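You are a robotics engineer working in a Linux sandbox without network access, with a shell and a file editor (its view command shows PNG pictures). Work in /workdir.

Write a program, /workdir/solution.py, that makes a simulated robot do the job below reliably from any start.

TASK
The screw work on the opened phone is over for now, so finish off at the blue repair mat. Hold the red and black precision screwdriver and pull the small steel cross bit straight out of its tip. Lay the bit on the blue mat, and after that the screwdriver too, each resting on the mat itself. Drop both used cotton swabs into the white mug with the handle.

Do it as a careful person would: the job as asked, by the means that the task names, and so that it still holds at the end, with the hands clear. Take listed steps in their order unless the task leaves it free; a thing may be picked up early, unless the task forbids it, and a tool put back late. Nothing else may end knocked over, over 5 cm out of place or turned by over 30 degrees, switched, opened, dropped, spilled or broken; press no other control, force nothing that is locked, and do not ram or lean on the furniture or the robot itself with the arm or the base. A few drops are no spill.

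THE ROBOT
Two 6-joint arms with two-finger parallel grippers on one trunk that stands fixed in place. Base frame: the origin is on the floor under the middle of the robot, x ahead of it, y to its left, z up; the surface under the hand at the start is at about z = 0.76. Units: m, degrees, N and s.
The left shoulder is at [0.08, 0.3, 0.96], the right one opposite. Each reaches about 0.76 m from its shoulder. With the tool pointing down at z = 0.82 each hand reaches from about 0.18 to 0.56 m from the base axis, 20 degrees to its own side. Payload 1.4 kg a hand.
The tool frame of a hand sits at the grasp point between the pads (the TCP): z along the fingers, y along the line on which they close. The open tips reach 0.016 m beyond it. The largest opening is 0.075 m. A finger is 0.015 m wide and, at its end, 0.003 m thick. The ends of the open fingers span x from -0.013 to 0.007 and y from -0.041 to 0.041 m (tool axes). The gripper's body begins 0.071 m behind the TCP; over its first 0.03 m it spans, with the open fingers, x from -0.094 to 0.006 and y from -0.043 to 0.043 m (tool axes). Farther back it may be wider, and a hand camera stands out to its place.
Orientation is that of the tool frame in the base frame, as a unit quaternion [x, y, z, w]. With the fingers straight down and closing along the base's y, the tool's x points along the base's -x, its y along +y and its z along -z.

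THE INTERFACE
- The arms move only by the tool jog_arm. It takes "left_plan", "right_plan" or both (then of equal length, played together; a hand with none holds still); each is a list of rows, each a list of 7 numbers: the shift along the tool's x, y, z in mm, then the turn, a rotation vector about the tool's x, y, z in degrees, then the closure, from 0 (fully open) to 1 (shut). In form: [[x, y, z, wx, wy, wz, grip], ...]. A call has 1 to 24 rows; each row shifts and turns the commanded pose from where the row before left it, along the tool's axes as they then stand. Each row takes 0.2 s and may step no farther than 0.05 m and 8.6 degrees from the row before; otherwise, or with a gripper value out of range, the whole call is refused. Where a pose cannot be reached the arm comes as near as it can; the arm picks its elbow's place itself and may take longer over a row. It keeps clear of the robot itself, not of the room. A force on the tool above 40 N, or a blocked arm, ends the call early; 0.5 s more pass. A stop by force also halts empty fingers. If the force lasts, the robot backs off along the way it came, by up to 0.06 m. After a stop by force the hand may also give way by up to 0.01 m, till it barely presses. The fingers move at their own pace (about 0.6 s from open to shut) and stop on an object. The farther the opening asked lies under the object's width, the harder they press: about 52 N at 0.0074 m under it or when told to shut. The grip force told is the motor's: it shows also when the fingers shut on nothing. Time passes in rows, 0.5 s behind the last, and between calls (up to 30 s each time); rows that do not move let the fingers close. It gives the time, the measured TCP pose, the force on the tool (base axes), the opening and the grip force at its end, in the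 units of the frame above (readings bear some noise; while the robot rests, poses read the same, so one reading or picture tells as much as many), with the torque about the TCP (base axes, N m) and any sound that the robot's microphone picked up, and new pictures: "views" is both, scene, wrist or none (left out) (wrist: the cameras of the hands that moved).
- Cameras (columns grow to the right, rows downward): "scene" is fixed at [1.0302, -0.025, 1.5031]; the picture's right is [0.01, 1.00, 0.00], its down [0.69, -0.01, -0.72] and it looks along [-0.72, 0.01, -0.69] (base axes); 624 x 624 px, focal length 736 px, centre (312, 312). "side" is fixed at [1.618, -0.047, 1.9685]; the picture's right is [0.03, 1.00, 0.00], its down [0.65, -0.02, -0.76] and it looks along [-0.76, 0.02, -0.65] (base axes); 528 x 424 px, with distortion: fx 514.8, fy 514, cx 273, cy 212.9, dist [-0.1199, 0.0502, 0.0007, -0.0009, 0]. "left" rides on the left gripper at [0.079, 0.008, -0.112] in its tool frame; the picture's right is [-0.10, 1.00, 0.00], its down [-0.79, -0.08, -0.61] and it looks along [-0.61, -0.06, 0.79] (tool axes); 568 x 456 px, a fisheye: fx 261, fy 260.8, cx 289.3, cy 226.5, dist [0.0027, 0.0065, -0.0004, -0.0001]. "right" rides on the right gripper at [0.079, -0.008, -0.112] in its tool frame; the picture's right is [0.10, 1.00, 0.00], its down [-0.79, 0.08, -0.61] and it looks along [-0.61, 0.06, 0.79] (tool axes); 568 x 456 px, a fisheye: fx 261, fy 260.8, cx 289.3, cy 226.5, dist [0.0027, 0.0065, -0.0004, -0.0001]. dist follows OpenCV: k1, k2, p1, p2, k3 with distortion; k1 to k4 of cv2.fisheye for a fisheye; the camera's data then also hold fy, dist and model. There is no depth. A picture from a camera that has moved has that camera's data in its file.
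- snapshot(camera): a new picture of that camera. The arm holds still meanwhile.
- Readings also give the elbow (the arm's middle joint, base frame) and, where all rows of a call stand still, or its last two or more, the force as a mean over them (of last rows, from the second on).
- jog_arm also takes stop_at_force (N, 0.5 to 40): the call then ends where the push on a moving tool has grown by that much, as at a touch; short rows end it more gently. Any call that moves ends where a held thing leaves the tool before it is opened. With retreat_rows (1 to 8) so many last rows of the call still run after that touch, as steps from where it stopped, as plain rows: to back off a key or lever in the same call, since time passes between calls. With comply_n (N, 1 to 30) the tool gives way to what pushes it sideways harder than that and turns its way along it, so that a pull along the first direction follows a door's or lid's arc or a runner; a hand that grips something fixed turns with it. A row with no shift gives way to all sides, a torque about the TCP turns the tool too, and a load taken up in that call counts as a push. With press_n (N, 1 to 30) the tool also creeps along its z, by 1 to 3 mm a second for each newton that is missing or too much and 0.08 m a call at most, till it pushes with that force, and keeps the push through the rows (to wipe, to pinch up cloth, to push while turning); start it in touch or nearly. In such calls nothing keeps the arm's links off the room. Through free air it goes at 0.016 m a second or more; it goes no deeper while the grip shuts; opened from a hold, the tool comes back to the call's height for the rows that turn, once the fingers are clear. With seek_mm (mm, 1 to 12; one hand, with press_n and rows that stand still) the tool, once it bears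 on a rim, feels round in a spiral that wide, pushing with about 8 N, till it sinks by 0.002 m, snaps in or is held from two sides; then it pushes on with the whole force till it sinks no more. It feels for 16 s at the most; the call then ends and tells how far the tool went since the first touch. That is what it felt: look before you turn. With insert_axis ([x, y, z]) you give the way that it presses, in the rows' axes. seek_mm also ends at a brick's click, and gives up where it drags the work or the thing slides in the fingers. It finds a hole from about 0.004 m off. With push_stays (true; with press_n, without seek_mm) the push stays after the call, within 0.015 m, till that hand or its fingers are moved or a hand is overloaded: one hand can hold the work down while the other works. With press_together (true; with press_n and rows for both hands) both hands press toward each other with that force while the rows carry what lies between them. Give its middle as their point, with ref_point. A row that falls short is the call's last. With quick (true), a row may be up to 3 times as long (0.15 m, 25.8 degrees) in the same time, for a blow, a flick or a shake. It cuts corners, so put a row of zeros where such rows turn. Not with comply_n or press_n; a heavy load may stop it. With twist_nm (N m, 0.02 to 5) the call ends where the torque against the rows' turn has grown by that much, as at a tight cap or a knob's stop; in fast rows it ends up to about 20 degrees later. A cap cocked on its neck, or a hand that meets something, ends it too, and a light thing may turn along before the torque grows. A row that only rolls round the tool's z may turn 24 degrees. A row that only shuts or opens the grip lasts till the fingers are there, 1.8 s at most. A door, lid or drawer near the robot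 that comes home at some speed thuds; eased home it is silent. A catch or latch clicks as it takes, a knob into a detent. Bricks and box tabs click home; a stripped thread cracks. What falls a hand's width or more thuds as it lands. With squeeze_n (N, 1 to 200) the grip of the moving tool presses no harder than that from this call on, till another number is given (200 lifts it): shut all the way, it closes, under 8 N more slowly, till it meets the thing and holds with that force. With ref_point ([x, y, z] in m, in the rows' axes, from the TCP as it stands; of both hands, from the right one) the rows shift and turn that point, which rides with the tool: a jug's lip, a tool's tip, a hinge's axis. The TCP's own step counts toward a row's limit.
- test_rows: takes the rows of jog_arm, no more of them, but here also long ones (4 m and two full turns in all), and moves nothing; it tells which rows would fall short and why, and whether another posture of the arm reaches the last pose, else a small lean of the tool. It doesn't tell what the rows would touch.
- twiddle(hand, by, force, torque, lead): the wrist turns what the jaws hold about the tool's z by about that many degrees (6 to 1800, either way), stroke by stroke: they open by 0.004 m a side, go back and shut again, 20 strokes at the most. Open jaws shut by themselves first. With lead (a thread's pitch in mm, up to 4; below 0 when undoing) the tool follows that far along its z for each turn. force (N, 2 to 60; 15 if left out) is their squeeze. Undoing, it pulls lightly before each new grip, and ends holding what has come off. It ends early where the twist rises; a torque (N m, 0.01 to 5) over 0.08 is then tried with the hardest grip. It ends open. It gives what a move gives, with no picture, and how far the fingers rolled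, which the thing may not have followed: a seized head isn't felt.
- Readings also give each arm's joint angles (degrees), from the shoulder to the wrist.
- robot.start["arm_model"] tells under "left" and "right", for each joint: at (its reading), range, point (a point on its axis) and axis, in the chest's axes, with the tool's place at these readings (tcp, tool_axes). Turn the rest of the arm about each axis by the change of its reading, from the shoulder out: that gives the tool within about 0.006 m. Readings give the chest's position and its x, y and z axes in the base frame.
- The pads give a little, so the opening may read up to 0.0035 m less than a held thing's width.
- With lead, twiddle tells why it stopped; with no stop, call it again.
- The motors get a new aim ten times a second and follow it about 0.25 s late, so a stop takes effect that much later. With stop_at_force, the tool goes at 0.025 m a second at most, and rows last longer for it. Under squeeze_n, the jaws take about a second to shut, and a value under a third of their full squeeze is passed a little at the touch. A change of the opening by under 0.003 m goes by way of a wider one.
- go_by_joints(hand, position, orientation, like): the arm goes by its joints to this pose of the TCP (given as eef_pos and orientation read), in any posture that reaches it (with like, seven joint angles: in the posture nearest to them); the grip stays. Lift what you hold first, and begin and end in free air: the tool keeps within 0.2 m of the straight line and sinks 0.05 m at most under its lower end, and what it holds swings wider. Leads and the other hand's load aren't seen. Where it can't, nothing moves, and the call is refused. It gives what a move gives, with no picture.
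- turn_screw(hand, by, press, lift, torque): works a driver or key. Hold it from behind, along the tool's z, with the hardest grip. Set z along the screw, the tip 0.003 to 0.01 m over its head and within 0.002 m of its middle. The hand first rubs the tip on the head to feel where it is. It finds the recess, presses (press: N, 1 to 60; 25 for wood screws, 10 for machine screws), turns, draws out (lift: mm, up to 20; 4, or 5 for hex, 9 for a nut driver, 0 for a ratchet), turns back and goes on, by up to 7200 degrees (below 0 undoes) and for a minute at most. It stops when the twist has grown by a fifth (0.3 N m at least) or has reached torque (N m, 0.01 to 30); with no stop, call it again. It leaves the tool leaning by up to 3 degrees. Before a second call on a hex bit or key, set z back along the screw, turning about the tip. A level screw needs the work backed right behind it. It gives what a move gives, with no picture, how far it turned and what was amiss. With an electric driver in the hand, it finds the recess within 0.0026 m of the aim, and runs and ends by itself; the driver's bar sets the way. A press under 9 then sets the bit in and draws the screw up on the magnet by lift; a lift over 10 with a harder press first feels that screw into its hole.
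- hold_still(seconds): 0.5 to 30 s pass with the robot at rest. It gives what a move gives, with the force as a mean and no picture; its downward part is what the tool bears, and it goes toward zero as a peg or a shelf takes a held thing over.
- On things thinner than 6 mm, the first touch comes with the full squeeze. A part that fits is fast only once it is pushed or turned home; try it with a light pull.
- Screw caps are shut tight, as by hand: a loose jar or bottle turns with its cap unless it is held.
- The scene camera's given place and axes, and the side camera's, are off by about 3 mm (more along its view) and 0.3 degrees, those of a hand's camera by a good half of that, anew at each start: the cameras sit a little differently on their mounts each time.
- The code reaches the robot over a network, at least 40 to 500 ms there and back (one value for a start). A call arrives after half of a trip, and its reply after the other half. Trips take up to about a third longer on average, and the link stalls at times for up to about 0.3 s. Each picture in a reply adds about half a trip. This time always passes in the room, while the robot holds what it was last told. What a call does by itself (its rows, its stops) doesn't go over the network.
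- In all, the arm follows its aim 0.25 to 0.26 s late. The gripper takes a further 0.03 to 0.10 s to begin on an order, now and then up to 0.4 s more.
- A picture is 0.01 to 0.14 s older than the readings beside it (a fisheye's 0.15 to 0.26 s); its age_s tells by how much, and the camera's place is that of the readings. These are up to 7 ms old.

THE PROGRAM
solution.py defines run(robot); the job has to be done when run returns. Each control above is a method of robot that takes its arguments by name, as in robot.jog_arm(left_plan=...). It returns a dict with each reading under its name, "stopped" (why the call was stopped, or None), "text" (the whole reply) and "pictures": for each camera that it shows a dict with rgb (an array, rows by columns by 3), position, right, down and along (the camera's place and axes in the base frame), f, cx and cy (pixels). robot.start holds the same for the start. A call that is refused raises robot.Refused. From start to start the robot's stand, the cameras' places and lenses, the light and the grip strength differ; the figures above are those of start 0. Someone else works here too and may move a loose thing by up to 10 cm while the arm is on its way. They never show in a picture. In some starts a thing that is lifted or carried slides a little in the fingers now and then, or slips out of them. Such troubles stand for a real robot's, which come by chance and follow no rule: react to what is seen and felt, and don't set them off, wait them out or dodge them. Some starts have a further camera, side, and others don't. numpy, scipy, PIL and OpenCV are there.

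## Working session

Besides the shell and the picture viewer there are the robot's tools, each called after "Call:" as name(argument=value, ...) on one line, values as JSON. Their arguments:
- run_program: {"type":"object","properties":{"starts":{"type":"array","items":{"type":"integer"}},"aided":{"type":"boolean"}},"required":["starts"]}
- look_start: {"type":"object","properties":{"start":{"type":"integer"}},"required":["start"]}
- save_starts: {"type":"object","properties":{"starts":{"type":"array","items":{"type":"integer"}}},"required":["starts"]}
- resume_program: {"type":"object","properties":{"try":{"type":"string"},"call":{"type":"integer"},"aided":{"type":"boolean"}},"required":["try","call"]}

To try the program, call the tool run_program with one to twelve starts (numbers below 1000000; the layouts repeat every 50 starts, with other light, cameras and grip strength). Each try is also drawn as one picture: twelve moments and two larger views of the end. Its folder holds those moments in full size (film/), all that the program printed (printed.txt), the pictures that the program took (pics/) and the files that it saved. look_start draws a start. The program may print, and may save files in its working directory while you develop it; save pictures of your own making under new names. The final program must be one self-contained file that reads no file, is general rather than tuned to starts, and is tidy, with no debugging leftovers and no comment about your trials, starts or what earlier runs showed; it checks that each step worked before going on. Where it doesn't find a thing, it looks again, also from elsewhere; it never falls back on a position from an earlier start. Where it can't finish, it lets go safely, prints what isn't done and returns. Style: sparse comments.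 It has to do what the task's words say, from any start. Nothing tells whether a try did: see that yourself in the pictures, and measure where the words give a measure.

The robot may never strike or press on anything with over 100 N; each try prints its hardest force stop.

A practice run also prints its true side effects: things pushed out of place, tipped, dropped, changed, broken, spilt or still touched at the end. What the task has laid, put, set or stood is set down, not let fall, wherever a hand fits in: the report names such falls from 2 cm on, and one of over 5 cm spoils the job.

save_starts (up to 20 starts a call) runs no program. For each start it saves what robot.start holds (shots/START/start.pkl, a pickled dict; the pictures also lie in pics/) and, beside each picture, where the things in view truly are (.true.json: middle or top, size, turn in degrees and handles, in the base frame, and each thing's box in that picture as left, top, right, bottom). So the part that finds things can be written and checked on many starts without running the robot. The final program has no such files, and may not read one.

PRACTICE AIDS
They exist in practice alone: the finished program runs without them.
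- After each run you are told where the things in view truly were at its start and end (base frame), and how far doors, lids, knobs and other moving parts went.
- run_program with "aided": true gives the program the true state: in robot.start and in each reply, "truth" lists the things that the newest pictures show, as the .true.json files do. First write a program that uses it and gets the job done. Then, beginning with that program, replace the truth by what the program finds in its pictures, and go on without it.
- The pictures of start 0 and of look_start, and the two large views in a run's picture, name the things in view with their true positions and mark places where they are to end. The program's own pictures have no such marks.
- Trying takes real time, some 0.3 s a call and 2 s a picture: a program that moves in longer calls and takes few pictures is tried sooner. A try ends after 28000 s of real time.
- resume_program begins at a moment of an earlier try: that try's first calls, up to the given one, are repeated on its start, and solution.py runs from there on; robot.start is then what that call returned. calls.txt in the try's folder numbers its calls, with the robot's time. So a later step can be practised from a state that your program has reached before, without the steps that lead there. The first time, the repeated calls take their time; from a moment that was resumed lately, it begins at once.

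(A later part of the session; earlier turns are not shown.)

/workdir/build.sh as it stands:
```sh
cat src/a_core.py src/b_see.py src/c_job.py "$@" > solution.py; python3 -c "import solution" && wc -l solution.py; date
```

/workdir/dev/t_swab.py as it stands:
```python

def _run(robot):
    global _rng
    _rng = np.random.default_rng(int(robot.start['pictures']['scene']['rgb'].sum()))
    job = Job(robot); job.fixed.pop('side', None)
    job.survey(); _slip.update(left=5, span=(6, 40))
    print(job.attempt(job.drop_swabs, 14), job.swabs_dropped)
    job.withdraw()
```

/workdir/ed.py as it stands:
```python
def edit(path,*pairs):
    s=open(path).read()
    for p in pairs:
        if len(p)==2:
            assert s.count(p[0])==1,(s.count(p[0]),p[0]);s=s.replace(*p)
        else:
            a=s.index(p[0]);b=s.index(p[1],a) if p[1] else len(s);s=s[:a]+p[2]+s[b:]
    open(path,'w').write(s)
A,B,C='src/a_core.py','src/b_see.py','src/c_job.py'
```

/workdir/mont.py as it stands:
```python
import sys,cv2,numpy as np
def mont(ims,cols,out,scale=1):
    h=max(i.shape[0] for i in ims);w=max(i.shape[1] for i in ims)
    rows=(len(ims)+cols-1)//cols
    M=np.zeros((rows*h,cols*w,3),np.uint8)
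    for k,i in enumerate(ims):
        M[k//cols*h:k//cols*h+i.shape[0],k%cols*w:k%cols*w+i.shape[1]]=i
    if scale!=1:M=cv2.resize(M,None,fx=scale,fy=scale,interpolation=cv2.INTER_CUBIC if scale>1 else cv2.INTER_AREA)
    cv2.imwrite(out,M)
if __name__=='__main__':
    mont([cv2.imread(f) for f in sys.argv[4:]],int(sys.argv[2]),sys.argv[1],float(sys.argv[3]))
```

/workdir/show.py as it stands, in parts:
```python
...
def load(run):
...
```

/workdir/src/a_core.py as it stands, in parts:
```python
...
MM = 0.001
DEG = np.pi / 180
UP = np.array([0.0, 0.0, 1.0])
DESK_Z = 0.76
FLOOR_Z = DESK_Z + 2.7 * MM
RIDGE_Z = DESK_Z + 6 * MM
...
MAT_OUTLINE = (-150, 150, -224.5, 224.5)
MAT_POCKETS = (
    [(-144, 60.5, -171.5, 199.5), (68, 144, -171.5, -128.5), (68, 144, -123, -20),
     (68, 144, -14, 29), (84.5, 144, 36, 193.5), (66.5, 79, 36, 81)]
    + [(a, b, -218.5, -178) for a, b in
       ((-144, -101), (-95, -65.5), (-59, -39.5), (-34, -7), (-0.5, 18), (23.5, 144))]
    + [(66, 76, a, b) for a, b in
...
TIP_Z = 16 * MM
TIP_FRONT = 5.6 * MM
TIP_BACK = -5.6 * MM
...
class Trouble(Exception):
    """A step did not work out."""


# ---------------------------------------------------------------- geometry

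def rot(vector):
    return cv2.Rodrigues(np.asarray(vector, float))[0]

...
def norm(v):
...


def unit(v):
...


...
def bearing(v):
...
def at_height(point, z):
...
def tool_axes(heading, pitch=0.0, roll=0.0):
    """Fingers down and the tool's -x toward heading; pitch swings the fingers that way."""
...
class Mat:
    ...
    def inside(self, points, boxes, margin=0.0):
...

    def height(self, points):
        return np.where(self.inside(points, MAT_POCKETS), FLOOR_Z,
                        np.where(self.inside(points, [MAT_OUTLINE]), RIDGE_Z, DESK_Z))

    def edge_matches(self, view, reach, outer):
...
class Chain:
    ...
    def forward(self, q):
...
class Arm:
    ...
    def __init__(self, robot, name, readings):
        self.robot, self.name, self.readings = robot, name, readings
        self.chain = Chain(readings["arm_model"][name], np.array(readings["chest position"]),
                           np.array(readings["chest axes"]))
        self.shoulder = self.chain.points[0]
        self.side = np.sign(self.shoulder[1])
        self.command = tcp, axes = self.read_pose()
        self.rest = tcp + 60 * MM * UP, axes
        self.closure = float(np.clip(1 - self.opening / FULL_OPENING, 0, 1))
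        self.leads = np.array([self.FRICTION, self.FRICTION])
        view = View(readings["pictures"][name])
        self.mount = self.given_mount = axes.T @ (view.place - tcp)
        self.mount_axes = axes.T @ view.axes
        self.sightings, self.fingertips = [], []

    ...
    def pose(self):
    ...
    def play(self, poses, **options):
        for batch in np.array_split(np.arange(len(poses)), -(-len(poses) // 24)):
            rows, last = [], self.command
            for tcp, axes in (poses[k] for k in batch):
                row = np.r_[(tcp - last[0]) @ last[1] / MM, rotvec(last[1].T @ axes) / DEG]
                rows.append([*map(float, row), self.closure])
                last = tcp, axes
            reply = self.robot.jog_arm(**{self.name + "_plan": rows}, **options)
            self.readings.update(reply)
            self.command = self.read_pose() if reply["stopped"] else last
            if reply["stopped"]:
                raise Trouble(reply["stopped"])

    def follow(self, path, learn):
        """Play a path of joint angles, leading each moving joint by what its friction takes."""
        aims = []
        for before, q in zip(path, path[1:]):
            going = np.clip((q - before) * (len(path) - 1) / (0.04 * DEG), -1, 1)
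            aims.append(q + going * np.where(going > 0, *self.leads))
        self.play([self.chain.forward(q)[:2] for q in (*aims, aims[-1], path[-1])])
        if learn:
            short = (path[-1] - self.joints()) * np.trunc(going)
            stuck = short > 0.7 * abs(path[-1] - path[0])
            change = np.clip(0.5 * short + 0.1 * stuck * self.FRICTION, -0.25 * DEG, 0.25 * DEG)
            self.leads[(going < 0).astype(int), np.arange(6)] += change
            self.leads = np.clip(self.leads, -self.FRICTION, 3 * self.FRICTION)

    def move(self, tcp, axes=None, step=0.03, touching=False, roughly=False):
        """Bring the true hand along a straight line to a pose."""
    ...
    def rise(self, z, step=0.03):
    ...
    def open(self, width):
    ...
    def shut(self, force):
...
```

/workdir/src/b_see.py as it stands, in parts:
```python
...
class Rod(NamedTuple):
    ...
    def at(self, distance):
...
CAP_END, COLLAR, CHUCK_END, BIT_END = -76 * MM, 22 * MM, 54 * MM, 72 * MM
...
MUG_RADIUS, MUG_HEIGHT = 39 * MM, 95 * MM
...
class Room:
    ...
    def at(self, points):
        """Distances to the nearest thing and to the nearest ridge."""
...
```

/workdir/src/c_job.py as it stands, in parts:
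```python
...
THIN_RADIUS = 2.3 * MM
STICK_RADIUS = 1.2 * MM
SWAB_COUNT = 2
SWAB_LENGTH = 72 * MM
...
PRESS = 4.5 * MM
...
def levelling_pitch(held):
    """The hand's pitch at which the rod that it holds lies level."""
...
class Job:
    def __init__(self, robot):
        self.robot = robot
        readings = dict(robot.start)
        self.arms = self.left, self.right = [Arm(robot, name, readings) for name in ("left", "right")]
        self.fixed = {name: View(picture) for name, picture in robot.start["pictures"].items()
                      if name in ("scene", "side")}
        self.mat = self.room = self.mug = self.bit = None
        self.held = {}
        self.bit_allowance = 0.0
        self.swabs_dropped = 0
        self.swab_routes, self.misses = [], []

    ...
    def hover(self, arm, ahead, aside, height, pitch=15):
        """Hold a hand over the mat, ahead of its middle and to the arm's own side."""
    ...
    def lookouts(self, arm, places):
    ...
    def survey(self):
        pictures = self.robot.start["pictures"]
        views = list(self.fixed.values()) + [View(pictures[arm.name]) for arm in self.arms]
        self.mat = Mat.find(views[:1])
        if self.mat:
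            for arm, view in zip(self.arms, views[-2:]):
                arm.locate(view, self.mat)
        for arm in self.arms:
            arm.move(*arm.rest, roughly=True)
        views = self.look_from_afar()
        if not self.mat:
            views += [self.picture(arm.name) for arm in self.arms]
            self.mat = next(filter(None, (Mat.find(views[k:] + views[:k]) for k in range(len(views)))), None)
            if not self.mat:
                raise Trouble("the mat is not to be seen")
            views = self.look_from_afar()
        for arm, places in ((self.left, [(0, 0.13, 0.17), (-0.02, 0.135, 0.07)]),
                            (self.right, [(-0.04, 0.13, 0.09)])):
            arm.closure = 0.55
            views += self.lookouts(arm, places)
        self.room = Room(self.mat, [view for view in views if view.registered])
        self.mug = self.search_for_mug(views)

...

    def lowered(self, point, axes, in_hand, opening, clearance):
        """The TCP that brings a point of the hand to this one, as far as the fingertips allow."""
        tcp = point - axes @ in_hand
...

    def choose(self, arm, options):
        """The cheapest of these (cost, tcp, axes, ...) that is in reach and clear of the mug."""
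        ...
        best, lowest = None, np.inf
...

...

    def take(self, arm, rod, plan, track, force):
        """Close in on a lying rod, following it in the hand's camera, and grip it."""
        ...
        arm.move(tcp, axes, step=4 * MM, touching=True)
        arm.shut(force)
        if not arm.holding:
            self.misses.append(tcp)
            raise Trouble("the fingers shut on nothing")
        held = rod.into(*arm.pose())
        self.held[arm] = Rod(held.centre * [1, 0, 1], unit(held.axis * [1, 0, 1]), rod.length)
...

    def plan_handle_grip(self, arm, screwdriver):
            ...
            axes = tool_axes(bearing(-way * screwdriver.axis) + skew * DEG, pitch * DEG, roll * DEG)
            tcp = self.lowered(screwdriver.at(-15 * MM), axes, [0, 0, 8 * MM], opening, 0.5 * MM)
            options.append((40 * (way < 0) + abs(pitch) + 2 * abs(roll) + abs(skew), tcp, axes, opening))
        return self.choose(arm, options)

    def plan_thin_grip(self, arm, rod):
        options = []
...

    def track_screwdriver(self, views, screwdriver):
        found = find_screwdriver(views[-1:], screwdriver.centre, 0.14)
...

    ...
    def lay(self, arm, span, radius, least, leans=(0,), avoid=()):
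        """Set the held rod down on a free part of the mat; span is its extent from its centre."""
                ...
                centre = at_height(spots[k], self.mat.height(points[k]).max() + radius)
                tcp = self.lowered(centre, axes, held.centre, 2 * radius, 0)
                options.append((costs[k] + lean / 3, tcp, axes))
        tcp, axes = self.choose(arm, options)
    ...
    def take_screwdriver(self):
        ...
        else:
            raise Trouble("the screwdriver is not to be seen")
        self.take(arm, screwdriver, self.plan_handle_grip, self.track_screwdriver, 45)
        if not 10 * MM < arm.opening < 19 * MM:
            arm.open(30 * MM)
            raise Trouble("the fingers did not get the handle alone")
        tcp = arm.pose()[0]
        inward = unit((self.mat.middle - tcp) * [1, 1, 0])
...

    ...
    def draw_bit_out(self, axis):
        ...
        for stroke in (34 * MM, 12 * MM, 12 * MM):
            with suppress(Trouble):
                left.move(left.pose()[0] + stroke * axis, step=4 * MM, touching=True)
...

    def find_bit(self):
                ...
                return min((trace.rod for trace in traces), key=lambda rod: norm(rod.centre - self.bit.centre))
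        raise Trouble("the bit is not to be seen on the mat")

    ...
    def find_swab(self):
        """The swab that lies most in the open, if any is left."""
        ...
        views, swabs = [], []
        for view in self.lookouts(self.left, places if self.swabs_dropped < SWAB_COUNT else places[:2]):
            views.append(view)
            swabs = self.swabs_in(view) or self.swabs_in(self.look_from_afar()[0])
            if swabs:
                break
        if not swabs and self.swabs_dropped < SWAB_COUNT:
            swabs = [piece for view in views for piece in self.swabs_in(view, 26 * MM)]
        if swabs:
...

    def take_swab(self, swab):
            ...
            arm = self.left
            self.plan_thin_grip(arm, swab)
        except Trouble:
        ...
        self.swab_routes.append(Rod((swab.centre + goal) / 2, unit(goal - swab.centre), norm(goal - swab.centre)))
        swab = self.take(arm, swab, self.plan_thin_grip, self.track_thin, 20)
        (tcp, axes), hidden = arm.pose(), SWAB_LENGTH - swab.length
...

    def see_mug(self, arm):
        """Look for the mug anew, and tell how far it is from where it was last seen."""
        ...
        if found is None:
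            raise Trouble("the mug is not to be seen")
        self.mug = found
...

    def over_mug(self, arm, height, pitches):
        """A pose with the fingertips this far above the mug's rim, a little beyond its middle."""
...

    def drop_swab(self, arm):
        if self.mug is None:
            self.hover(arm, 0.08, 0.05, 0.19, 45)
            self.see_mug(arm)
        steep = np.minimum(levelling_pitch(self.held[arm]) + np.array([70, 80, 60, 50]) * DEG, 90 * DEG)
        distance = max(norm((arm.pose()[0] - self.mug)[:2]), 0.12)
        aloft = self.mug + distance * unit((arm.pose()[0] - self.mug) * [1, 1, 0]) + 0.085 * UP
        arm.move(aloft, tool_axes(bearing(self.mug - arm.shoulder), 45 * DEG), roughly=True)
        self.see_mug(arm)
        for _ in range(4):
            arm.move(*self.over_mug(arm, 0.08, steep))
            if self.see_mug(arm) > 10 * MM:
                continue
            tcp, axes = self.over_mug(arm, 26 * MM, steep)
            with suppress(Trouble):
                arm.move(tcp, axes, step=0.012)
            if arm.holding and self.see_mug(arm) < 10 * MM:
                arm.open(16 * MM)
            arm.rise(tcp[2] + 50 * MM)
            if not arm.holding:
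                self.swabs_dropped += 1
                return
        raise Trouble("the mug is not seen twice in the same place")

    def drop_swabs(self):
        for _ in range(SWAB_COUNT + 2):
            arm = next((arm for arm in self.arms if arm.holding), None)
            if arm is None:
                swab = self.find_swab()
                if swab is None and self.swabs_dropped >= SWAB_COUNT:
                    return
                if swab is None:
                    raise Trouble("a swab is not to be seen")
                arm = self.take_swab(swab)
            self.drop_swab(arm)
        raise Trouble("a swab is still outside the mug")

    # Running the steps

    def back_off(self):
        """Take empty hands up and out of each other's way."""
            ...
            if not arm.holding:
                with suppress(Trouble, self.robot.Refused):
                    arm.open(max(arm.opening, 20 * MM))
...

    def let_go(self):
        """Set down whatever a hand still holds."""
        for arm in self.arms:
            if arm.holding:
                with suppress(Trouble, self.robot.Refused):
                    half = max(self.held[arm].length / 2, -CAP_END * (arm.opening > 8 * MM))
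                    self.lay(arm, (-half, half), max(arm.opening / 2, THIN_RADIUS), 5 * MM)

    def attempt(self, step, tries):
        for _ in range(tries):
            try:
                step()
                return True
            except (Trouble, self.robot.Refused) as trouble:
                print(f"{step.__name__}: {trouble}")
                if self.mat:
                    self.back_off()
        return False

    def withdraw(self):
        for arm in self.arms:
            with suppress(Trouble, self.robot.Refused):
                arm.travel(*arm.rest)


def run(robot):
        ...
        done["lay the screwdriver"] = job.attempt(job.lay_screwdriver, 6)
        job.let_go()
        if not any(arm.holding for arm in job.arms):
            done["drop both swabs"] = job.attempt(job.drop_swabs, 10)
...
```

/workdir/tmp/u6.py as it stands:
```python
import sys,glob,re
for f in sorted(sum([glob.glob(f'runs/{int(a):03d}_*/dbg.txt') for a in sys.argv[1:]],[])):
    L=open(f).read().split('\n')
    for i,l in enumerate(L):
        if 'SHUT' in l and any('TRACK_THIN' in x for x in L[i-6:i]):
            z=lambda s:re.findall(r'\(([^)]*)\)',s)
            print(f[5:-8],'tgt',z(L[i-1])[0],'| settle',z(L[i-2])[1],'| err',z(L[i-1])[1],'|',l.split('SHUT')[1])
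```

```bash
cd /workdir && ls runs/013_start24 && cat runs/013_start24/printed.txt | cut -c1-200 | head -30; grep -E "SHUT|FAIL|NOTE|TESTSLIP|FIND_SWAB|TAKE " runs/013_start24/dbg.txt | cut -c1-170 | head -90
```

```text
calls.txt
dbg.txt
film
film.png
log.pkl
pics
printed.txt
solution.py
drop_swabs: ~
drop_swabs: ~
drop_swabs: ~
drop_swabs: stopped in row 2 (left hand): the force on the tool passed its limit at 40 N (the readings are from after the stop); the commanded pose is now the measured one
drop_swabs: ~
drop_swabs: stopped in row 8 (left hand): the held thing left the tool; the commanded pose is now the measured one
drop_swabs: stopped in row 6 (left hand): the held thing left the tool; the commanded pose is now the measured one
drop_swabs: ~
drop_swabs: stopped in row 7 (left hand): the held thing left the tool; the commanded pose is now the measured one
drop_swabs: stopped in row 7 (left hand): the held thing left the tool; the commanded pose is now the measured one
drop_swabs: stopped in row 6 (left hand): the held thing left the tool; the commanded pose is now the measured one
drop_swabs: stopped in row 5 (left hand): the held thing left the tool; the commanded pose is now the measured one
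drop_swabs: stopped in row 5 (left hand): the held thing left the tool; the commanded pose is now the measured one
drop_swabs: stopped in row 7 (left hand): the held thing left the tool; the commanded pose is now the measured one
False 0
[15] FIND_SWAB Rod((41.2 7.8 5.0) h-69 s0 L76)
[23] SHUT left 0.0008 51.3
[23] TAKE Rod((40.9 8.2 5.0) h-69 s0 L76) held Rod((2.3 0.0 16.8) h-180 s10 L76)
[25] NOTE heard: thud
[25] TESTSLIP left (38.0 8.3 179.7)
[25] FAIL move ~
[33] FIND_SWAB Rod((56.4 -2.5 7.0) h-23 s3 L79)
[41] SHUT left 0.0008 59.7
[41] TAKE Rod((55.4 -2.3 6.9) h-23 s3 L79) held Rod((1.8 -0.0 15.8) h180 s7 L79)
[46] NOTE heard: thud
[46] TESTSLIP left (229.2 -4.2 180.2)
[46] FAIL move ~
[54] FIND_SWAB Rod((15.0 62.2 5.0) h-34 s0 L51)
[62] SHUT left 0.0008 53.7
[62] TAKE Rod((14.0 62.5 5.0) h-34 s0 L51) held Rod((5.4 -0.0 16.7) h-180 s11 L51)
[64] TESTSLIP left (27.1 53.8 43.2)
[64] FAIL move ~
[73] FIND_SWAB Rod((12.9 61.1 5.0) h-36 s0 L60)
[81] NOTE stopped in row 2 (left hand): the force on the tool passed its limit at 40 N (the readings are from after the stop); the commanded pose is now the measured one
[81] FAIL shut stopped in row 2 (left hand): the force on the tool passed its limit at 40 N (the readings
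[90] FIND_SWAB Rod((11.7 57.9 5.0) h-34 s0 L59)
[98] SHUT left 0.0013 24.9
[98] TAKE Rod((11.8 57.1 5.0) h-34 s0 L59) held Rod((1.9 -0.0 15.8) h-180 s10 L59)
[105] NOTE heard: thud
[105] TESTSLIP left (168.8 18.6 179.8)
[105] FAIL move ~
[113] FIND_SWAB Rod((99.3 33.8 7.6) h159 s2 L69)
[121] SHUT left 0.009 31.3
[121] TAKE Rod((105.2 31.2 7.4) h158 s2 L69) held Rod((1.4 -0.0 14.4) h0 s-22 L69)
[122] NOTE stopped in row 8 (left hand): the held thing left the tool; the commanded pose is now the measured one
[122] FAIL move stopped in row 8 (left hand): the held thing left the tool; the commanded pose is now the 
[131] FIND_SWAB Rod((102.9 30.8 7.3) h158 s3 L77)
[140] SHUT left 0.0088 25.4
[140] TAKE Rod((104.2 30.1 7.3) h158 s3 L77) held Rod((1.3 -0.0 15.1) h0 s-23 L77)
[141] NOTE stopped in row 6 (left hand): the held thing left the tool; the commanded pose is now the measured one
[141] FAIL move stopped in row 6 (left hand): the held thing left the tool; the commanded pose is now the 
[150] FIND_SWAB Rod((96.6 33.2 7.2) h159 s0 L67)
[158] SHUT left 0.008 39
[158] TAKE Rod((103.7 30.2 7.3) h158 s2 L67) held Rod((0.6 -0.0 14.5) h0 s-22 L67)
[160] TESTSLIP left (96.5 33.2 39.6)
[160] FAIL move ~
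[169] FIND_SWAB Rod((93.8 32.7 7.4) h-21 s-2 L79)
[177] SHUT left 0.0088 29.2
[177] TAKE Rod((94.6 32.1 7.4) h-21 s-2 L79) held Rod((2.2 -0.0 14.3) h-180 s22 L79)
[178] NOTE stopped in row 7 (left hand): the held thing left the tool; the commanded pose is now the measured one
[178] FAIL move stopped in row 7 (left hand): the held thing left the tool; the commanded pose is now the 
[187] FIND_SWAB Rod((93.3 33.0 7.4) h-23 s-2 L79)
[195] SHUT left 0.0095 27.9
[195] TAKE Rod((94.1 32.4 7.5) h-23 s-2 L79) held Rod((0.8 0.0 14.5) h-180 s22 L79)
[196] NOTE stopped in row 7 (left hand): the held thing left the tool; the commanded pose is now the measured one
[196] FAIL move stopped in row 7 (left hand): the held thing left the tool; the commanded pose is now the 
[205] FIND_SWAB Rod((92.6 33.2 7.4) h-24 s-2 L80)
[213] SHUT left 0.0095 28.8
[213] TAKE Rod((93.4 32.8 7.5) h-24 s-2 L80) held Rod((3.7 -0.0 13.8) h-180 s22 L80)
[214] NOTE stopped in row 6 (left hand): the held thing left the tool; the commanded pose is now the measured one
[214] FAIL move stopped in row 6 (left hand): the held thing left the tool; the commanded pose is now the 
[222] FIND_SWAB Rod((92.9 32.7 7.3) h-25 s-2 L79)
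[230] SHUT left 0.009 29
[230] TAKE Rod((92.8 32.4 7.4) h-25 s-2 L79) held Rod((2.7 -0.0 14.6) h-180 s22 L79)
[231] NOTE stopped in row 5 (left hand): the held thing left the tool; the commanded pose is now the measured one
[231] FAIL move stopped in row 5 (left hand): the held thing left the tool; the commanded pose is now the 
[240] FIND_SWAB Rod((92.4 32.9 7.4) h-25 s-2 L79)
[248] SHUT left 0.0095 20.8
[248] TAKE Rod((93.2 32.3 7.4) h-25 s-2 L79) held Rod((1.3 -0.0 14.7) h-180 s22 L79)
[249] NOTE stopped in row 5 (left hand): the held thing left the tool; the commanded pose is now the measured one
[249] FAIL move stopped in row 5 (left hand): the held thing left the tool; the commanded pose is now the 
[258] FIND_SWAB Rod((92.5 33.1 7.4) h-25 s-2 L79)
[266] SHUT left 0.0095 28
[266] TAKE Rod((93.2 32.2 7.4) h-25 s-2 L79) held Rod((2.7 -0.0 13.9) h-180 s22 L79)
[267] NOTE stopped in row 7 (left hand): the held thing left the tool; the commanded pose is now the measured one
[267] FAIL move stopped in row 7 (left hand): the held thing left the tool; the commanded pose is now the 
```

```bash
cd /workdir && python3 tmp/u6.py 13 | cut -c1-170
```

```text
013_start20 tgt 40.4 9.4 14.9 | settle -0.9 0.5 0.7 | err 0.2 -0.4 5.4 |  left 0.0009 51
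013_start20 tgt 76.5 -3.3 15.2 | settle -0.4 -0.1 -0.3 | err 0.3 0.8 6.6 |  left 0.0009 58.1
013_start20 tgt 13.1 62.7 14.9 | settle -0.6 -0.5 -0.3 | err 0.2 0.1 4.8 |  left 0.0009 57.8
013_start20 tgt 16.3 60.2 14.9 | settle 1.6 -0.6 2.3 | err 2.6 -0.7 5.5 |  left 0.0012 32.9
013_start21 tgt 40.8 8.5 14.9 | settle -0.0 1.0 1.9 | err 0.2 -0.4 4.0 |  left 0.0008 52.6
013_start21 tgt 13.7 62.7 14.9 | settle -1.5 0.2 -1.1 | err 1.4 -0.8 3.9 |  left 0.0004 51.8
013_start21 tgt 26.4 52.8 14.9 | settle 0.6 -0.0 0.2 | err 0.9 -0.6 4.1 |  left 0.0008 52.2
013_start21 tgt 42.5 46.1 14.9 | settle -0.3 -0.3 0.5 | err 0.3 0.3 3.9 |  left 0.0008 53.2
013_start22 tgt 40.7 8.8 14.9 | settle 0.8 -1.1 -0.2 | err 0.6 0.2 5.1 |  left 0.001 51.8
013_start22 tgt 13.8 62.8 14.9 | settle 1.4 0.5 1.0 | err 0.9 -0.1 5.2 |  left 0.001 38.7
013_start22 tgt 27.9 54.8 14.9 | settle -1.7 -0.3 0.9 | err -1.4 0.3 5.4 |  left 0.001 52
013_start22 tgt 27.4 53.4 14.9 | settle 0.5 -0.4 -1.6 | err 0.8 -0.7 5.5 |  left 0.0008 52.5
013_start22 tgt 129.6 22.8 18.5 | settle -1.9 0.2 -0.1 | err -2.1 0.7 5.2 |  left 0.0008 52.3
013_start22 tgt 128.6 21.0 18.5 | settle 0.5 0.1 -1.4 | err 2.0 -0.4 2.3 |  left 0.001 51.8
013_start22 tgt 131.3 -2.1 14.9 | settle 1.3 0.2 0.6 | err 2.3 -0.2 5.9 |  left 0.0008 51.7
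013_start24 tgt 40.6 8.9 14.9 | settle -0.7 0.4 -0.9 | err -0.5 0.0 6.8 |  left 0.0008 51.3
013_start24 tgt 54.7 -2.0 16.3 | settle -0.7 0.1 -1.1 | err -0.7 -0.5 7.0 |  left 0.0008 59.7
013_start24 tgt 13.4 63.0 14.9 | settle -1.2 0.2 -1.1 | err 0.7 -0.2 6.4 |  left 0.0008 53.7
013_start24 tgt 11.1 57.5 14.9 | settle -2.3 -0.5 -0.9 | err 0.1 1.7 5.9 |  left 0.0013 24.9
013_start24 tgt 101.9 32.5 15.2 | settle -0.2 -0.6 0.7 | err 0.3 1.1 6.3 |  left 0.009 31.3
013_start24 tgt 100.8 31.5 15.2 | settle 0.4 -0.5 2.0 | err -0.1 0.4 6.9 |  left 0.0088 25.4
013_start24 tgt 100.3 31.6 15.2 | settle -1.4 0.2 -1.4 | err -0.8 0.2 6.7 |  left 0.008 39
013_start24 tgt 91.3 33.4 15.2 | settle -2.2 0.1 -0.6 | err 1.0 0.3 6.7 |  left 0.0088 29.2
013_start24 tgt 90.7 33.8 15.2 | settle 0.4 1.2 0.4 | err -0.8 -0.4 6.1 |  left 0.0095 27.9
013_start24 tgt 90.1 34.3 18.5 | settle 1.7 -0.1 -0.1 | err 2.0 -0.9 3.2 |  left 0.0095 28.8
013_start24 tgt 89.5 33.9 15.2 | settle 1.0 0.3 1.1 | err 0.3 -0.7 6.4 |  left 0.009 29
013_start24 tgt 90.0 33.8 15.2 | settle 1.0 0.3 0.4 | err -0.1 1.0 6.4 |  left 0.0095 20.8
013_start24 tgt 90.0 33.8 15.2 | settle -0.9 0.5 0.3 | err 1.2 -1.3 6.5 |  left 0.0095 28
```

```bash
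cd /workdir && grep -nE "^\[(11[3-9]|12[0-3])\]" runs/013_start24/dbg.txt | cut -c1-200; grep -nE "^\[(7[3-9]|8[0-4])\]" runs/013_start24/dbg.txt | cut -c1-200; python3 show.py 13:24 113,115,117,173 2 1.0
```

```text
140:[113] look left ok jump (-0.0 -0.5 0.8) 0.1 mount (-0.1 1.8 -0.5) 14
141:[113] FIND_SWAB Rod((99.3 33.8 7.6) h159 s2 L69)
142:[114] move left (96.0 35.1 135.9) err (0.1 0.3 -0.4) F3 q [23 40 70 48 89 -3] t 220
143:[115] move left (96.0 35.1 74.5) err (0.4 0.3 -1.6) F4 q [23 43 78 35 89 -3] t 222.3
144:[116] look left ok jump (-0.2 -0.0 0.6) 0.2 mount (-0.1 1.8 -0.5) 14
145:[116] TRACK_THIN Rod((104.8 31.5 7.4) h159 s2 L69)
146:[117] move left (101.5 32.8 39.2) err (-1.2 0.8 -1.1) F7 q [23 48 79 30 89 -3] t 224.8
147:[118] look left ok jump (0.2 0.2 0.4) 0.1 mount (-0.1 1.8 -0.5) 14
148:[118] TRACK_THIN Rod((105.2 31.2 7.4) h158 s2 L69)
149:[119] move left (101.9 32.5 24.2) err (-0.2 0.7 0.6) F2 q [23 49 80 28 89 -3] t 227.4
150:[119] settle left (-0.2 -0.6 0.7) -> (-0.2 -0.6 0.7) 0
151:[120] move left (101.9 32.5 15.2) err (0.3 1.1 6.3) F5 q [23 50 80 28 89 -3] t 229.6
152:[121] SHUT left 0.009 31.3
153:[121] TAKE Rod((105.2 31.2 7.4) h158 s2 L69) held Rod((1.4 -0.0 14.4) h0 s-22 L69)
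154:[122] NOTE stopped in row 8 (left hand): the held thing left the tool; the commanded pose is now the measured one
155:[122] FAIL move stopped in row 8 (left hand): the held thing left the tool; the commanded pose is now the 
91:[73] look left ok jump (-0.6 -1.1 0.9) 0.2 mount (-0.1 1.8 -0.4) 11
92:[73] FIND_SWAB Rod((12.9 61.1 5.0) h-36 s0 L60)
93:[74] move left (12.3 61.6 137.0) err (0.1 -0.7 1.1) F6 q [ 25  29  85  53  86 -15] t 145.7
94:[75] move left (12.3 61.6 70.9) err (-1.6 0.2 -0.1) F1 q [ 25  34  95  39  86 -15] t 148.1
95:[76] look left ok jump (0.4 0.5 -0.5) 0.2 mount (-0.1 1.8 -0.4) 12
96:[76] TRACK_THIN Rod((12.4 61.2 5.0) h-36 s0 L60)
97:[77] move left (11.7 61.7 38.9) err (1.5 -0.3 0.6) F2 q [ 24  37  97  33  86 -15] t 150.6
98:[78] look left ok jump (0.0 0.6 -0.1) 0.1 mount (-0.1 1.8 -0.4) 12
99:[78] TRACK_THIN Rod((12.3 61.1 5.0) h-36 s0 L60)
100:[79] move left (11.6 61.6 23.9) err (0.6 -0.1 0.5) F2 q [ 25  39  98  30  86 -15] t 153.3
101:[79] settle left (0.6 -0.3 0.4) -> (0.6 -0.3 0.4) 0
102:[80] move left (11.6 61.6 14.9) err (0.4 -0.2 6.2) F5 q [ 25  39  99  29  86 -15] t 155.4
103:[81] NOTE stopped in row 2 (left hand): the force on the tool passed its limit at 40 N (the readings are from after the stop); the commanded pose is now the measured one
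104:[81] FAIL shut stopped in row 2 (left hand): the force on the tool passed its limit at 40 N (the readings
105:[83] move left (11.2 61.4 64.3) err (-2.7 2.1 -5.3) F1 q [ 24  34  97  36  86 -16] t 160.5
106:[84] move left (8.5 63.5 96.0) err (-1.8 1.7 -3.2) F3 q [ 24  31  93  44  86 -16] t 162.5
```

View /workdir/tmp/a.png

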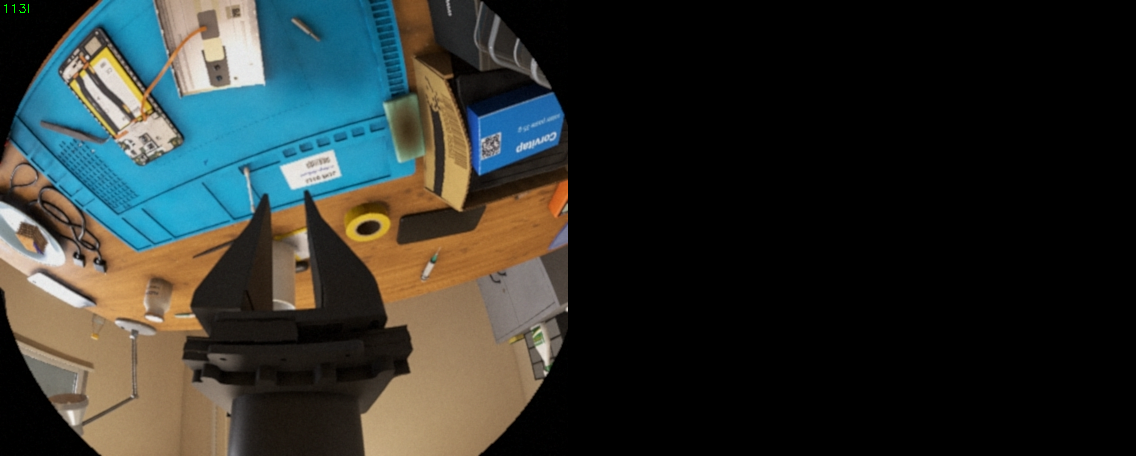

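```bash
cd /workdir && python3 show.py 13:24 116,118,78,174 2 1.8 130,60,440,310
```

```text
(no output)
```

View /workdir/tmp/a.png

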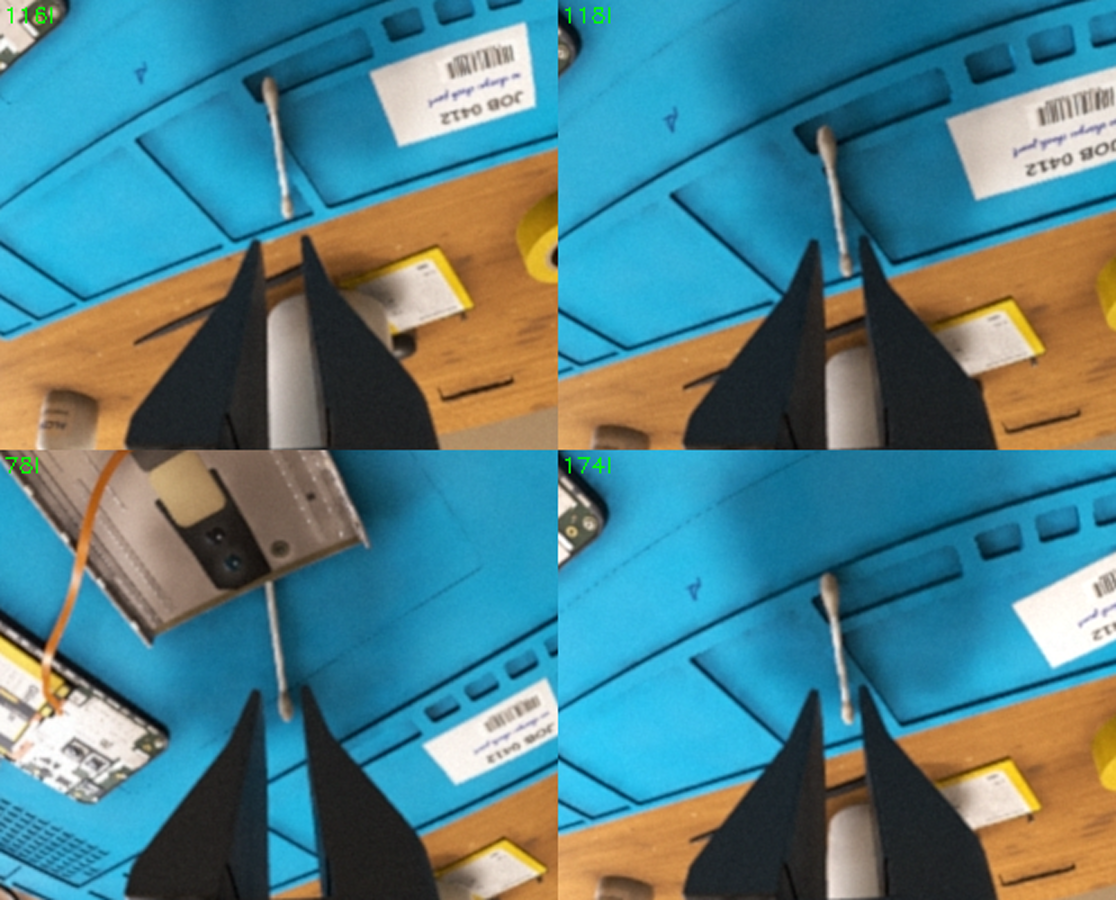

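```bash
cd /workdir && cp -r src tmp/src_013 && cat > tmp/e20.py <<'EOF'
import sys;sys.path[:0]=['.']
from ed import *
edit(A,
("""    def height(self, points):
        return np.where(self.inside(points, MAT_POCKETS), FLOOR_Z,
                        np.where(self.inside(points, [MAT_OUTLINE]), RIDGE_Z, DESK_Z))
""","""    def height(self, points, widen=0.0):
        return np.where(self.inside(points, MAT_POCKETS, widen), FLOOR_Z,
                        np.where(self.inside(points, [MAT_OUTLINE], -widen), RIDGE_Z, DESK_Z))
"""),
("""            reply = self.robot.jog_arm(**{self.name + "_plan": rows}, **options)
""","""            try:
                reply = self.robot.jog_arm(**{self.name + "_plan": rows}, **options)
            except self.robot.Refused as refusal:
                raise Trouble(refusal) from None
"""))
edit(C,
("    def lowered(","    def choose(",'''    def lowered(self, point, axes, in_hand, openings, widen=2 * MM):
        """The TCP that brings a point of the hand to this one, as far as the fingertips allow."""
        tcp = point - axes @ in_hand
        spread = np.outer([-1, 1], np.array(openings) / 2 + 1.5 * MM).ravel()
        tips = tcp + np.array(list(product(np.linspace(TIP_BACK, TIP_FRONT, 5), spread, [TIP_Z]))) @ axes.T
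        return tcp + UP * max(0, (self.mat.height(tips, widen) - tips[:, 2]).max())

'''),
("def take(self, arm, rod, plan, track, force):","def take(self, arm, rod, plan, track, force, thickness):"),
("""        arm.shut(force)
        if not arm.holding:
            self.misses.append(tcp)
            raise Trouble("the fingers shut on nothing")
""","""        self.tried_grips.append(tcp)
        arm.shut(force)
        if not thickness[0] < arm.opening < thickness[1]:
            arm.open(opening)
            raise Trouble("the fingers did not get it alone")
"""),
("""            tcp = self.lowered(screwdriver.at(-15 * MM), axes, [0, 0, 8 * MM], opening, 0.5 * MM)
""","""            tcp = self.lowered(screwdriver.at(-15 * MM), axes, [0, 0, 7.5 * MM], [opening]) + 0.5 * MM * UP
"""),
("    def plan_thin_grip(","    def track_screwdriver(",'''    def plan_swab_grip(self, arm, swab):
        options = []
        reach = 31 * MM if swab.length > SWAB_LENGTH - 6 * MM else max(swab.length / 2 - 15 * MM, MM)
        shifts = [shift for shift in np.arange(-30, 31, 6) * MM if abs(shift) < reach]
        for way, pitch, skew, shift in product((1, -1), (0, 10, 20, 30, 40), (-30, -15, 0, 15, 30), shifts):
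            axes = tool_axes(bearing(way * swab.axis) + skew * DEG, pitch * DEG)
            opening = (13 + abs(skew) / 4) * MM
            grip = at_height(swab.at(shift), DESK_Z - 5 * MM), axes, [2 * MM, 0, TIP_Z]
            tcp = self.lowered(*grip, np.linspace(0, opening, 4))
            astride_ridge = self.lowered(*grip, [opening], -MM)[2] < tcp[2] - MM
            top = swab.at(shift)[2] + (STICK_RADIUS if abs(shift) < 26 * MM else THIN_RADIUS)
            bite = top - (tcp + axes @ [TIP_FRONT, 0, TIP_Z])[2]
            tcp = tcp - PRESS * UP * (not astride_ridge)
            cost = (abs(pitch - 12) + 1.5 * abs(skew) + abs(shift) / MM + 70 * astride_ridge
                    + 12 * max(0, 3 - bite / MM) ** 2
                    + sum(30 * (norm(tcp - tried) < 8 * MM) for tried in self.tried_grips))
            options.append((cost, tcp, axes, opening))
        return self.choose(arm, options)

'''),
("""                tcp = self.lowered(centre, axes, held.centre, 2 * radius, 0)
""","""                tcp = self.lowered(centre, axes, held.centre, [2 * radius])
"""),
("""self.track_screwdriver, 45)
        if not 10 * MM < arm.opening < 19 * MM:
            arm.open(30 * MM)
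            raise Trouble("the fingers did not get the handle alone")
""","""self.track_screwdriver, 45, (10 * MM, 19 * MM))
"""),
("self.plan_thin_grip(arm, swab)","self.plan_swab_grip(arm, swab)"),
("self.plan_thin_grip, self.track_thin, 20)","self.plan_swab_grip, self.track_thin, 20, (0.35 * MM, 5.5 * MM))"),
("self.swab_routes, self.misses = [], []","self.swab_routes, self.tried_grips = [], []"),
)
s=open(C).read().replace("suppress(Trouble, self.robot.Refused)","suppress(Trouble)").replace("except (Trouble, self.robot.Refused) as trouble","except (Trouble, ValueError) as trouble")
open(C,'w').write(s)
EOF
python3 tmp/e20.py; grep -c "held thing left" runs/00[5-9]*/dbg.txt runs/01[0-3]*/dbg.txt | grep -v ":0"; for f in runs/00[5-9]*/printed.txt runs/01[01]*/printed.txt; do echo $f $(grep -c . $f) $(grep "left the tool" $f | cut -d: -f1 | tr '\n' ' '); done
```

```text
runs/005_start11/dbg.txt:1
runs/007_start0/dbg.txt:1
runs/008_start11/dbg.txt:2
runs/009_start1/dbg.txt:2
runs/010_start14/dbg.txt:2
runs/010_start6/dbg.txt:6
runs/010_start9/dbg.txt:2
runs/011_start15/dbg.txt:2
runs/011_start7/dbg.txt:2
runs/012_start20/dbg.txt:2
runs/013_start24/dbg.txt:16
runs/005_start11/printed.txt 19 <run_path>.Interrupted
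runs/006_start11/printed.txt 22
runs/007_start0/printed.txt 1 the right arm stopped
runs/007_start2/printed.txt 0
runs/008_start0/printed.txt 33
runs/008_start11/printed.txt 30 pull_bit
runs/008_start3/printed.txt 30
runs/009_start1/printed.txt 2 drop_swabs
runs/009_start4/printed.txt 8
runs/010_start12/printed.txt 1
runs/010_start13/printed.txt 15
runs/010_start14/printed.txt 2 drop_swabs
runs/010_start5/printed.txt 1
runs/010_start6/printed.txt 3 pull_bit pull_bit
runs/010_start7/printed.txt 15
runs/010_start8/printed.txt 1
runs/010_start9/printed.txt 3 lay_bit
runs/011_start13/printed.txt 1
runs/011_start15/printed.txt 2 pull_bit
runs/011_start7/printed.txt 2 pull_bit
runs/011_start9/printed.txt 1
```

```bash
cd /workdir && for s in 20 21; do grep -E "SHUT|FAIL|NOTE|TESTSLIP|FIND_SWAB|DROP_SWAB" runs/013_start$s/dbg.txt | cut -c1-130 | head -32; echo; done
```

```text
[16] FIND_SWAB Rod((41.3 7.8 5.0) h-68 s0 L75)
[24] SHUT left 0.0009 51
[29] NOTE heard: thud
[29] TESTSLIP left (138.1 3.6 177.8)
[29] FAIL move ~
[37] FIND_SWAB Rod((79.7 -4.6 8.3) h154 s0 L77)
[45] SHUT left 0.0009 58.1
[50] NOTE heard: thud
[50] TESTSLIP left (234.1 -3.9 179.1)
[50] FAIL move ~
[58] FIND_SWAB Rod((14.0 62.5 5.0) h-33 s0 L51)
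[67] SHUT left 0.0009 57.8
[68] NOTE heard: thud
[68] TESTSLIP left (4.1 68.9 42.6)
[68] FAIL move ~
[77] FIND_SWAB Rod((17.1 60.1 5.0) h-32 s0 L59)
[85] SHUT left 0.0012 32.9
[93] TESTSLIP left (236.4 -6.6 128.5)
[93] FAIL move ~
[94] DROP_SWAB None
[114] FIND_SWAB None
[114] FAIL drop_swabs a swab is not to be seen
[138] FIND_SWAB None
[138] FAIL drop_swabs a swab is not to be seen
[162] FIND_SWAB None
[162] FAIL drop_swabs a swab is not to be seen
[186] FIND_SWAB None
[186] FAIL drop_swabs a swab is not to be seen
[210] FIND_SWAB None
[210] FAIL drop_swabs a swab is not to be seen
[234] FIND_SWAB None
[234] FAIL drop_swabs a swab is not to be seen

[15] FIND_SWAB Rod((41.4 7.3 5.0) h-69 s0 L75)
[23] SHUT left 0.0008 52.6
[28] NOTE heard: thud
[28] TESTSLIP left (230.4 -2.2 180.1)
[28] FAIL move ~
[36] FIND_SWAB Rod((14.7 62.6 5.0) h-34 s0 L51)
[44] SHUT left 0.0004 51.8
[47] TESTSLIP left (30.2 52.9 62.1)
[47] FAIL move ~
[55] FIND_SWAB Rod((26.8 53.0 5.0) h-35 s0 L79)
[63] SHUT left 0.0008 52.2
[65] NOTE heard: thud
[65] TESTSLIP left (27.7 53.2 183.6)
[65] FAIL move ~
[73] FIND_SWAB Rod((43.4 46.1 7.0) h-20 s3 L82)
[82] SHUT left 0.0008 53.2
[90] TESTSLIP left (229.9 -2.3 126.1)
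[90] FAIL move ~
[91] DROP_SWAB None
[111] FIND_SWAB None
[111] FAIL drop_swabs a swab is not to be seen
[135] FIND_SWAB None
[135] FAIL drop_swabs a swab is not to be seen
[159] FIND_SWAB None
[159] FAIL drop_swabs a swab is not to be seen
[184] FIND_SWAB None
[184] FAIL drop_swabs a swab is not to be seen
[208] FIND_SWAB None
[208] FAIL drop_swabs a swab is not to be seen
[232] FIND_SWAB None
[232] FAIL drop_swabs a swab is not to be seen
[256] FIND_SWAB None
```

```bash
cd /workdir && cat > tmp/e21.py <<'EOF'
import sys;sys.path[:0]=['.']
from ed import *
edit(C,
("        self.swabs_dropped = 0\n","        self.swabs_to_go, self.swab_slipped = SWAB_COUNT, False\n"),
("        for view in self.lookouts(self.left, places if self.swabs_dropped < SWAB_COUNT else places[:2]):\n",
 "        for view in self.lookouts(self.left, places if self.swabs_to_go or self.swab_slipped else places[:2]):\n"),
("        if not swabs and self.swabs_dropped < SWAB_COUNT:\n","        if not swabs and self.swabs_to_go:\n"),
("""        if swabs:
            self.swabs_dropped = min(self.swabs_dropped, SWAB_COUNT - 1)
""",""),
("    def drop_swab(","    # Running the steps",'''    def drop_swab(self, arm):
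        if self.mug is None:
            self.hover(arm, 0.08, 0.05, 0.19, 45)
            self.see_mug(arm)
        steep = np.minimum(levelling_pitch(self.held[arm]) + np.array([70, 80, 60, 50]) * DEG, 90 * DEG)
        offset = (arm.pose()[0] - self.mug) * [1, 1, 0]
        aloft = self.mug + max(norm(offset), 0.12) * unit(offset) + 0.085 * UP
        arm.move(aloft, tool_axes(bearing(self.mug - arm.shoulder), 45 * DEG), roughly=True)
        self.see_mug(arm)
        for _ in range(4):
            for height, step in ((80 * MM, 0.03), (26 * MM, 0.012)):
                arm.move(*self.over_mug(arm, height, steep), step=step)
                if self.see_mug(arm) > 10 * MM:
                    arm.rise(self.mug[2] + 0.08)
                    break
            else:
                self.swab_slipped |= not arm.holding
                arm.open(16 * MM)
                return
        raise Trouble("the mug is not seen twice in the same place")

    def drop_swabs(self):
        for _ in range(SWAB_COUNT + 2):
            arm = next((arm for arm in self.arms if arm.holding), None)
            if arm is None:
                swab = self.find_swab()
                if swab is None and self.swabs_to_go:
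                    raise Unseen("a swab")
                if swab is None:
                    return
                self.swabs_to_go = max(self.swabs_to_go, 1)
                arm = self.take_swab(swab)
            try:
                self.drop_swab(arm)
            except Trouble:
                self.swab_slipped = True
                raise
            finally:
                if not arm.holding and self.mug is not None and norm((arm.pose()[0] - self.mug)[:2]) < MUG_RADIUS:
                    self.swabs_to_go -= 1
                    arm.rise(self.mug[2] + 0.08)
        raise Trouble("a swab is still outside the mug")

'''),
("    def let_go(","    def withdraw(",'''    def let_go(self):
        """Set down whatever a hand still holds."""
        for arm in self.arms:
            if arm.holding:
                half = max(self.held[arm].length / 2, -CAP_END * (arm.opening > 8 * MM))
                self.lay(arm, (-half, half), max(arm.opening / 2, THIN_RADIUS), 5 * MM)

    def attempt(self, step, tries):
        searches = 0
        for _ in range(tries):
            try:
                step()
                return True
            except (Trouble, ValueError) as trouble:
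                print(f"{step.__name__}: {trouble}")
                searches += isinstance(trouble, Unseen)
            if self.mat:
                self.back_off()
            if searches == 3:
                break
        return False

'''),
('raise Trouble("the mat is not to be seen")','raise Unseen("the mat")'),
('raise Trouble("the screwdriver is not to be seen")','raise Unseen("the screwdriver")'),
('raise Trouble("the bit is not to be seen on the mat")','raise Unseen("a bit on the bare mat")'),
('raise Trouble("the mug is not to be seen")','raise Unseen("the mug")'),
)
s=open(C).read().replace("        job.let_go()\n","        job.attempt(job.let_go, 3)\n");open(C,'w').write(s)
edit(A,('''    """A step did not work out."""
''','''    """A step did not work out."""


class Unseen(Trouble):
    def __str__(self):
        return f"{self.args[0]} is not to be seen"
'''))
EOF
python3 tmp/e21.py; sed -i 's/job.swabs_dropped/job.swabs_to_go/' dev/t_swab.py; sh build.sh dev/logwrap.py dev/slip.py dev/t_swab.py; tail -20 src/c_job.py; grep -n "clock\|^11[0-4]\|^ *11[0-4] " runs/013_start24/calls.txt | head
```

```text
1470 solution.py
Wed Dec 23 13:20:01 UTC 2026
        for arm in self.arms:
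            with suppress(Trouble):
                arm.travel(*arm.rest)


def run(robot):
    job = Job(robot)
    done = dict.fromkeys(["pull the bit", "lay the bit", "lay the screwdriver", "drop both swabs"], False)
    if job.attempt(job.survey, 1):
        done["pull the bit"] = job.attempt(job.pull_bit, 8)
        if done["pull the bit"]:
            done["lay the bit"] = job.attempt(job.lay_bit, 4)
        done["lay the screwdriver"] = job.attempt(job.lay_screwdriver, 6)
        job.attempt(job.let_go, 3)
        if not any(arm.holding for arm in job.arms):
            done["drop both swabs"] = job.attempt(job.drop_swabs, 10)
            job.attempt(job.let_go, 3)
    job.withdraw()
    undone = [step for step, worked in done.items() if not worked]
    print("Not done: " + ", ".join(undone) if undone else "The job is done.")
110:110 211.3 s jog_arm
111:111 213.3 s jog_arm
112:112 215.5 s jog_arm
113:113 215.7 s snapshot
114:114 220.0 s jog_arm
```

```bash
cd /workdir && cat > tmp/e22.py <<'EOF'
import sys;sys.path[:0]=['.']
from ed import *
edit(A,
("""        self.play([self.chain.forward(q)[:2] for q in (*aims, aims[-1], path[-1])])
""","""        loaded = self.holding
        self.play([self.chain.forward(q)[:2] for q in (*aims, aims[-1], path[-1])])
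        if loaded and not self.holding:
            raise Trouble("the held thing is gone")
"""))
edit(C,("                self.swab_slipped |= not arm.holding\n",""))
import pickle
st=pickle.load(open('runs/013_start24/log.pkl','rb'))[0]
print([k for k in st[0][2]], [k for k in st[3][2]], st[3][0])
open('dev/resume.py','w').write('''
_AM = %r
_run1 = run
def run(robot):
    st = dict(robot.start)
    if len(st.get('pictures', {})) < 3 or 'arm_model' not in st:
        st.update(robot.hold_still(seconds=0.5)); st.setdefault('arm_model', _AM)
        st['pictures'] = {c: robot.snapshot(camera=c)['pictures'][c] for c in ('scene', 'left', 'right')}
    class R:
        start = st; Refused = robot.Refused
        def __getattr__(s, n): return getattr(robot, n)
    _run1(R())
''' % st[0][2]['arm_model'])
EOF
python3 tmp/e22.py; cat > dev/t_swab0.py <<'EOF'

def _run(robot):
    job = Job(robot); job.fixed.pop('side', None)
    for arm in job.arms:
        arm.rest = np.array([0.33, 0.3 * arm.side, 0.945]), tool_axes(0)
    job.survey()
    print(job.attempt(job.drop_swabs, 8), job.swabs_to_go)
    job.withdraw()
EOF
sh build.sh dev/logwrap.py dev/t_swab0.py dev/resume.py
```

```text
['stopped', 'text', 'clock', 'left_eef_pos', 'left_orientation', 'left_contact_force', 'left_wrist_torque', 'left_opening', 'left_grip_force', 'left_joint angles', 'left_elbow', 'right_eef_pos', 'right_orientation', 'right_contact_force', 'right_wrist_torque', 'right_opening', 'right_grip_force', 'right_joint angles', 'right_elbow', 'chest position', 'chest axes', 'truth', 'pictures', 'arm_model'] ['stopped', 'text', 'taken', 'truth', 'pictures'] snapshot
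1455 solution.py
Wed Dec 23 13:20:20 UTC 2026
```

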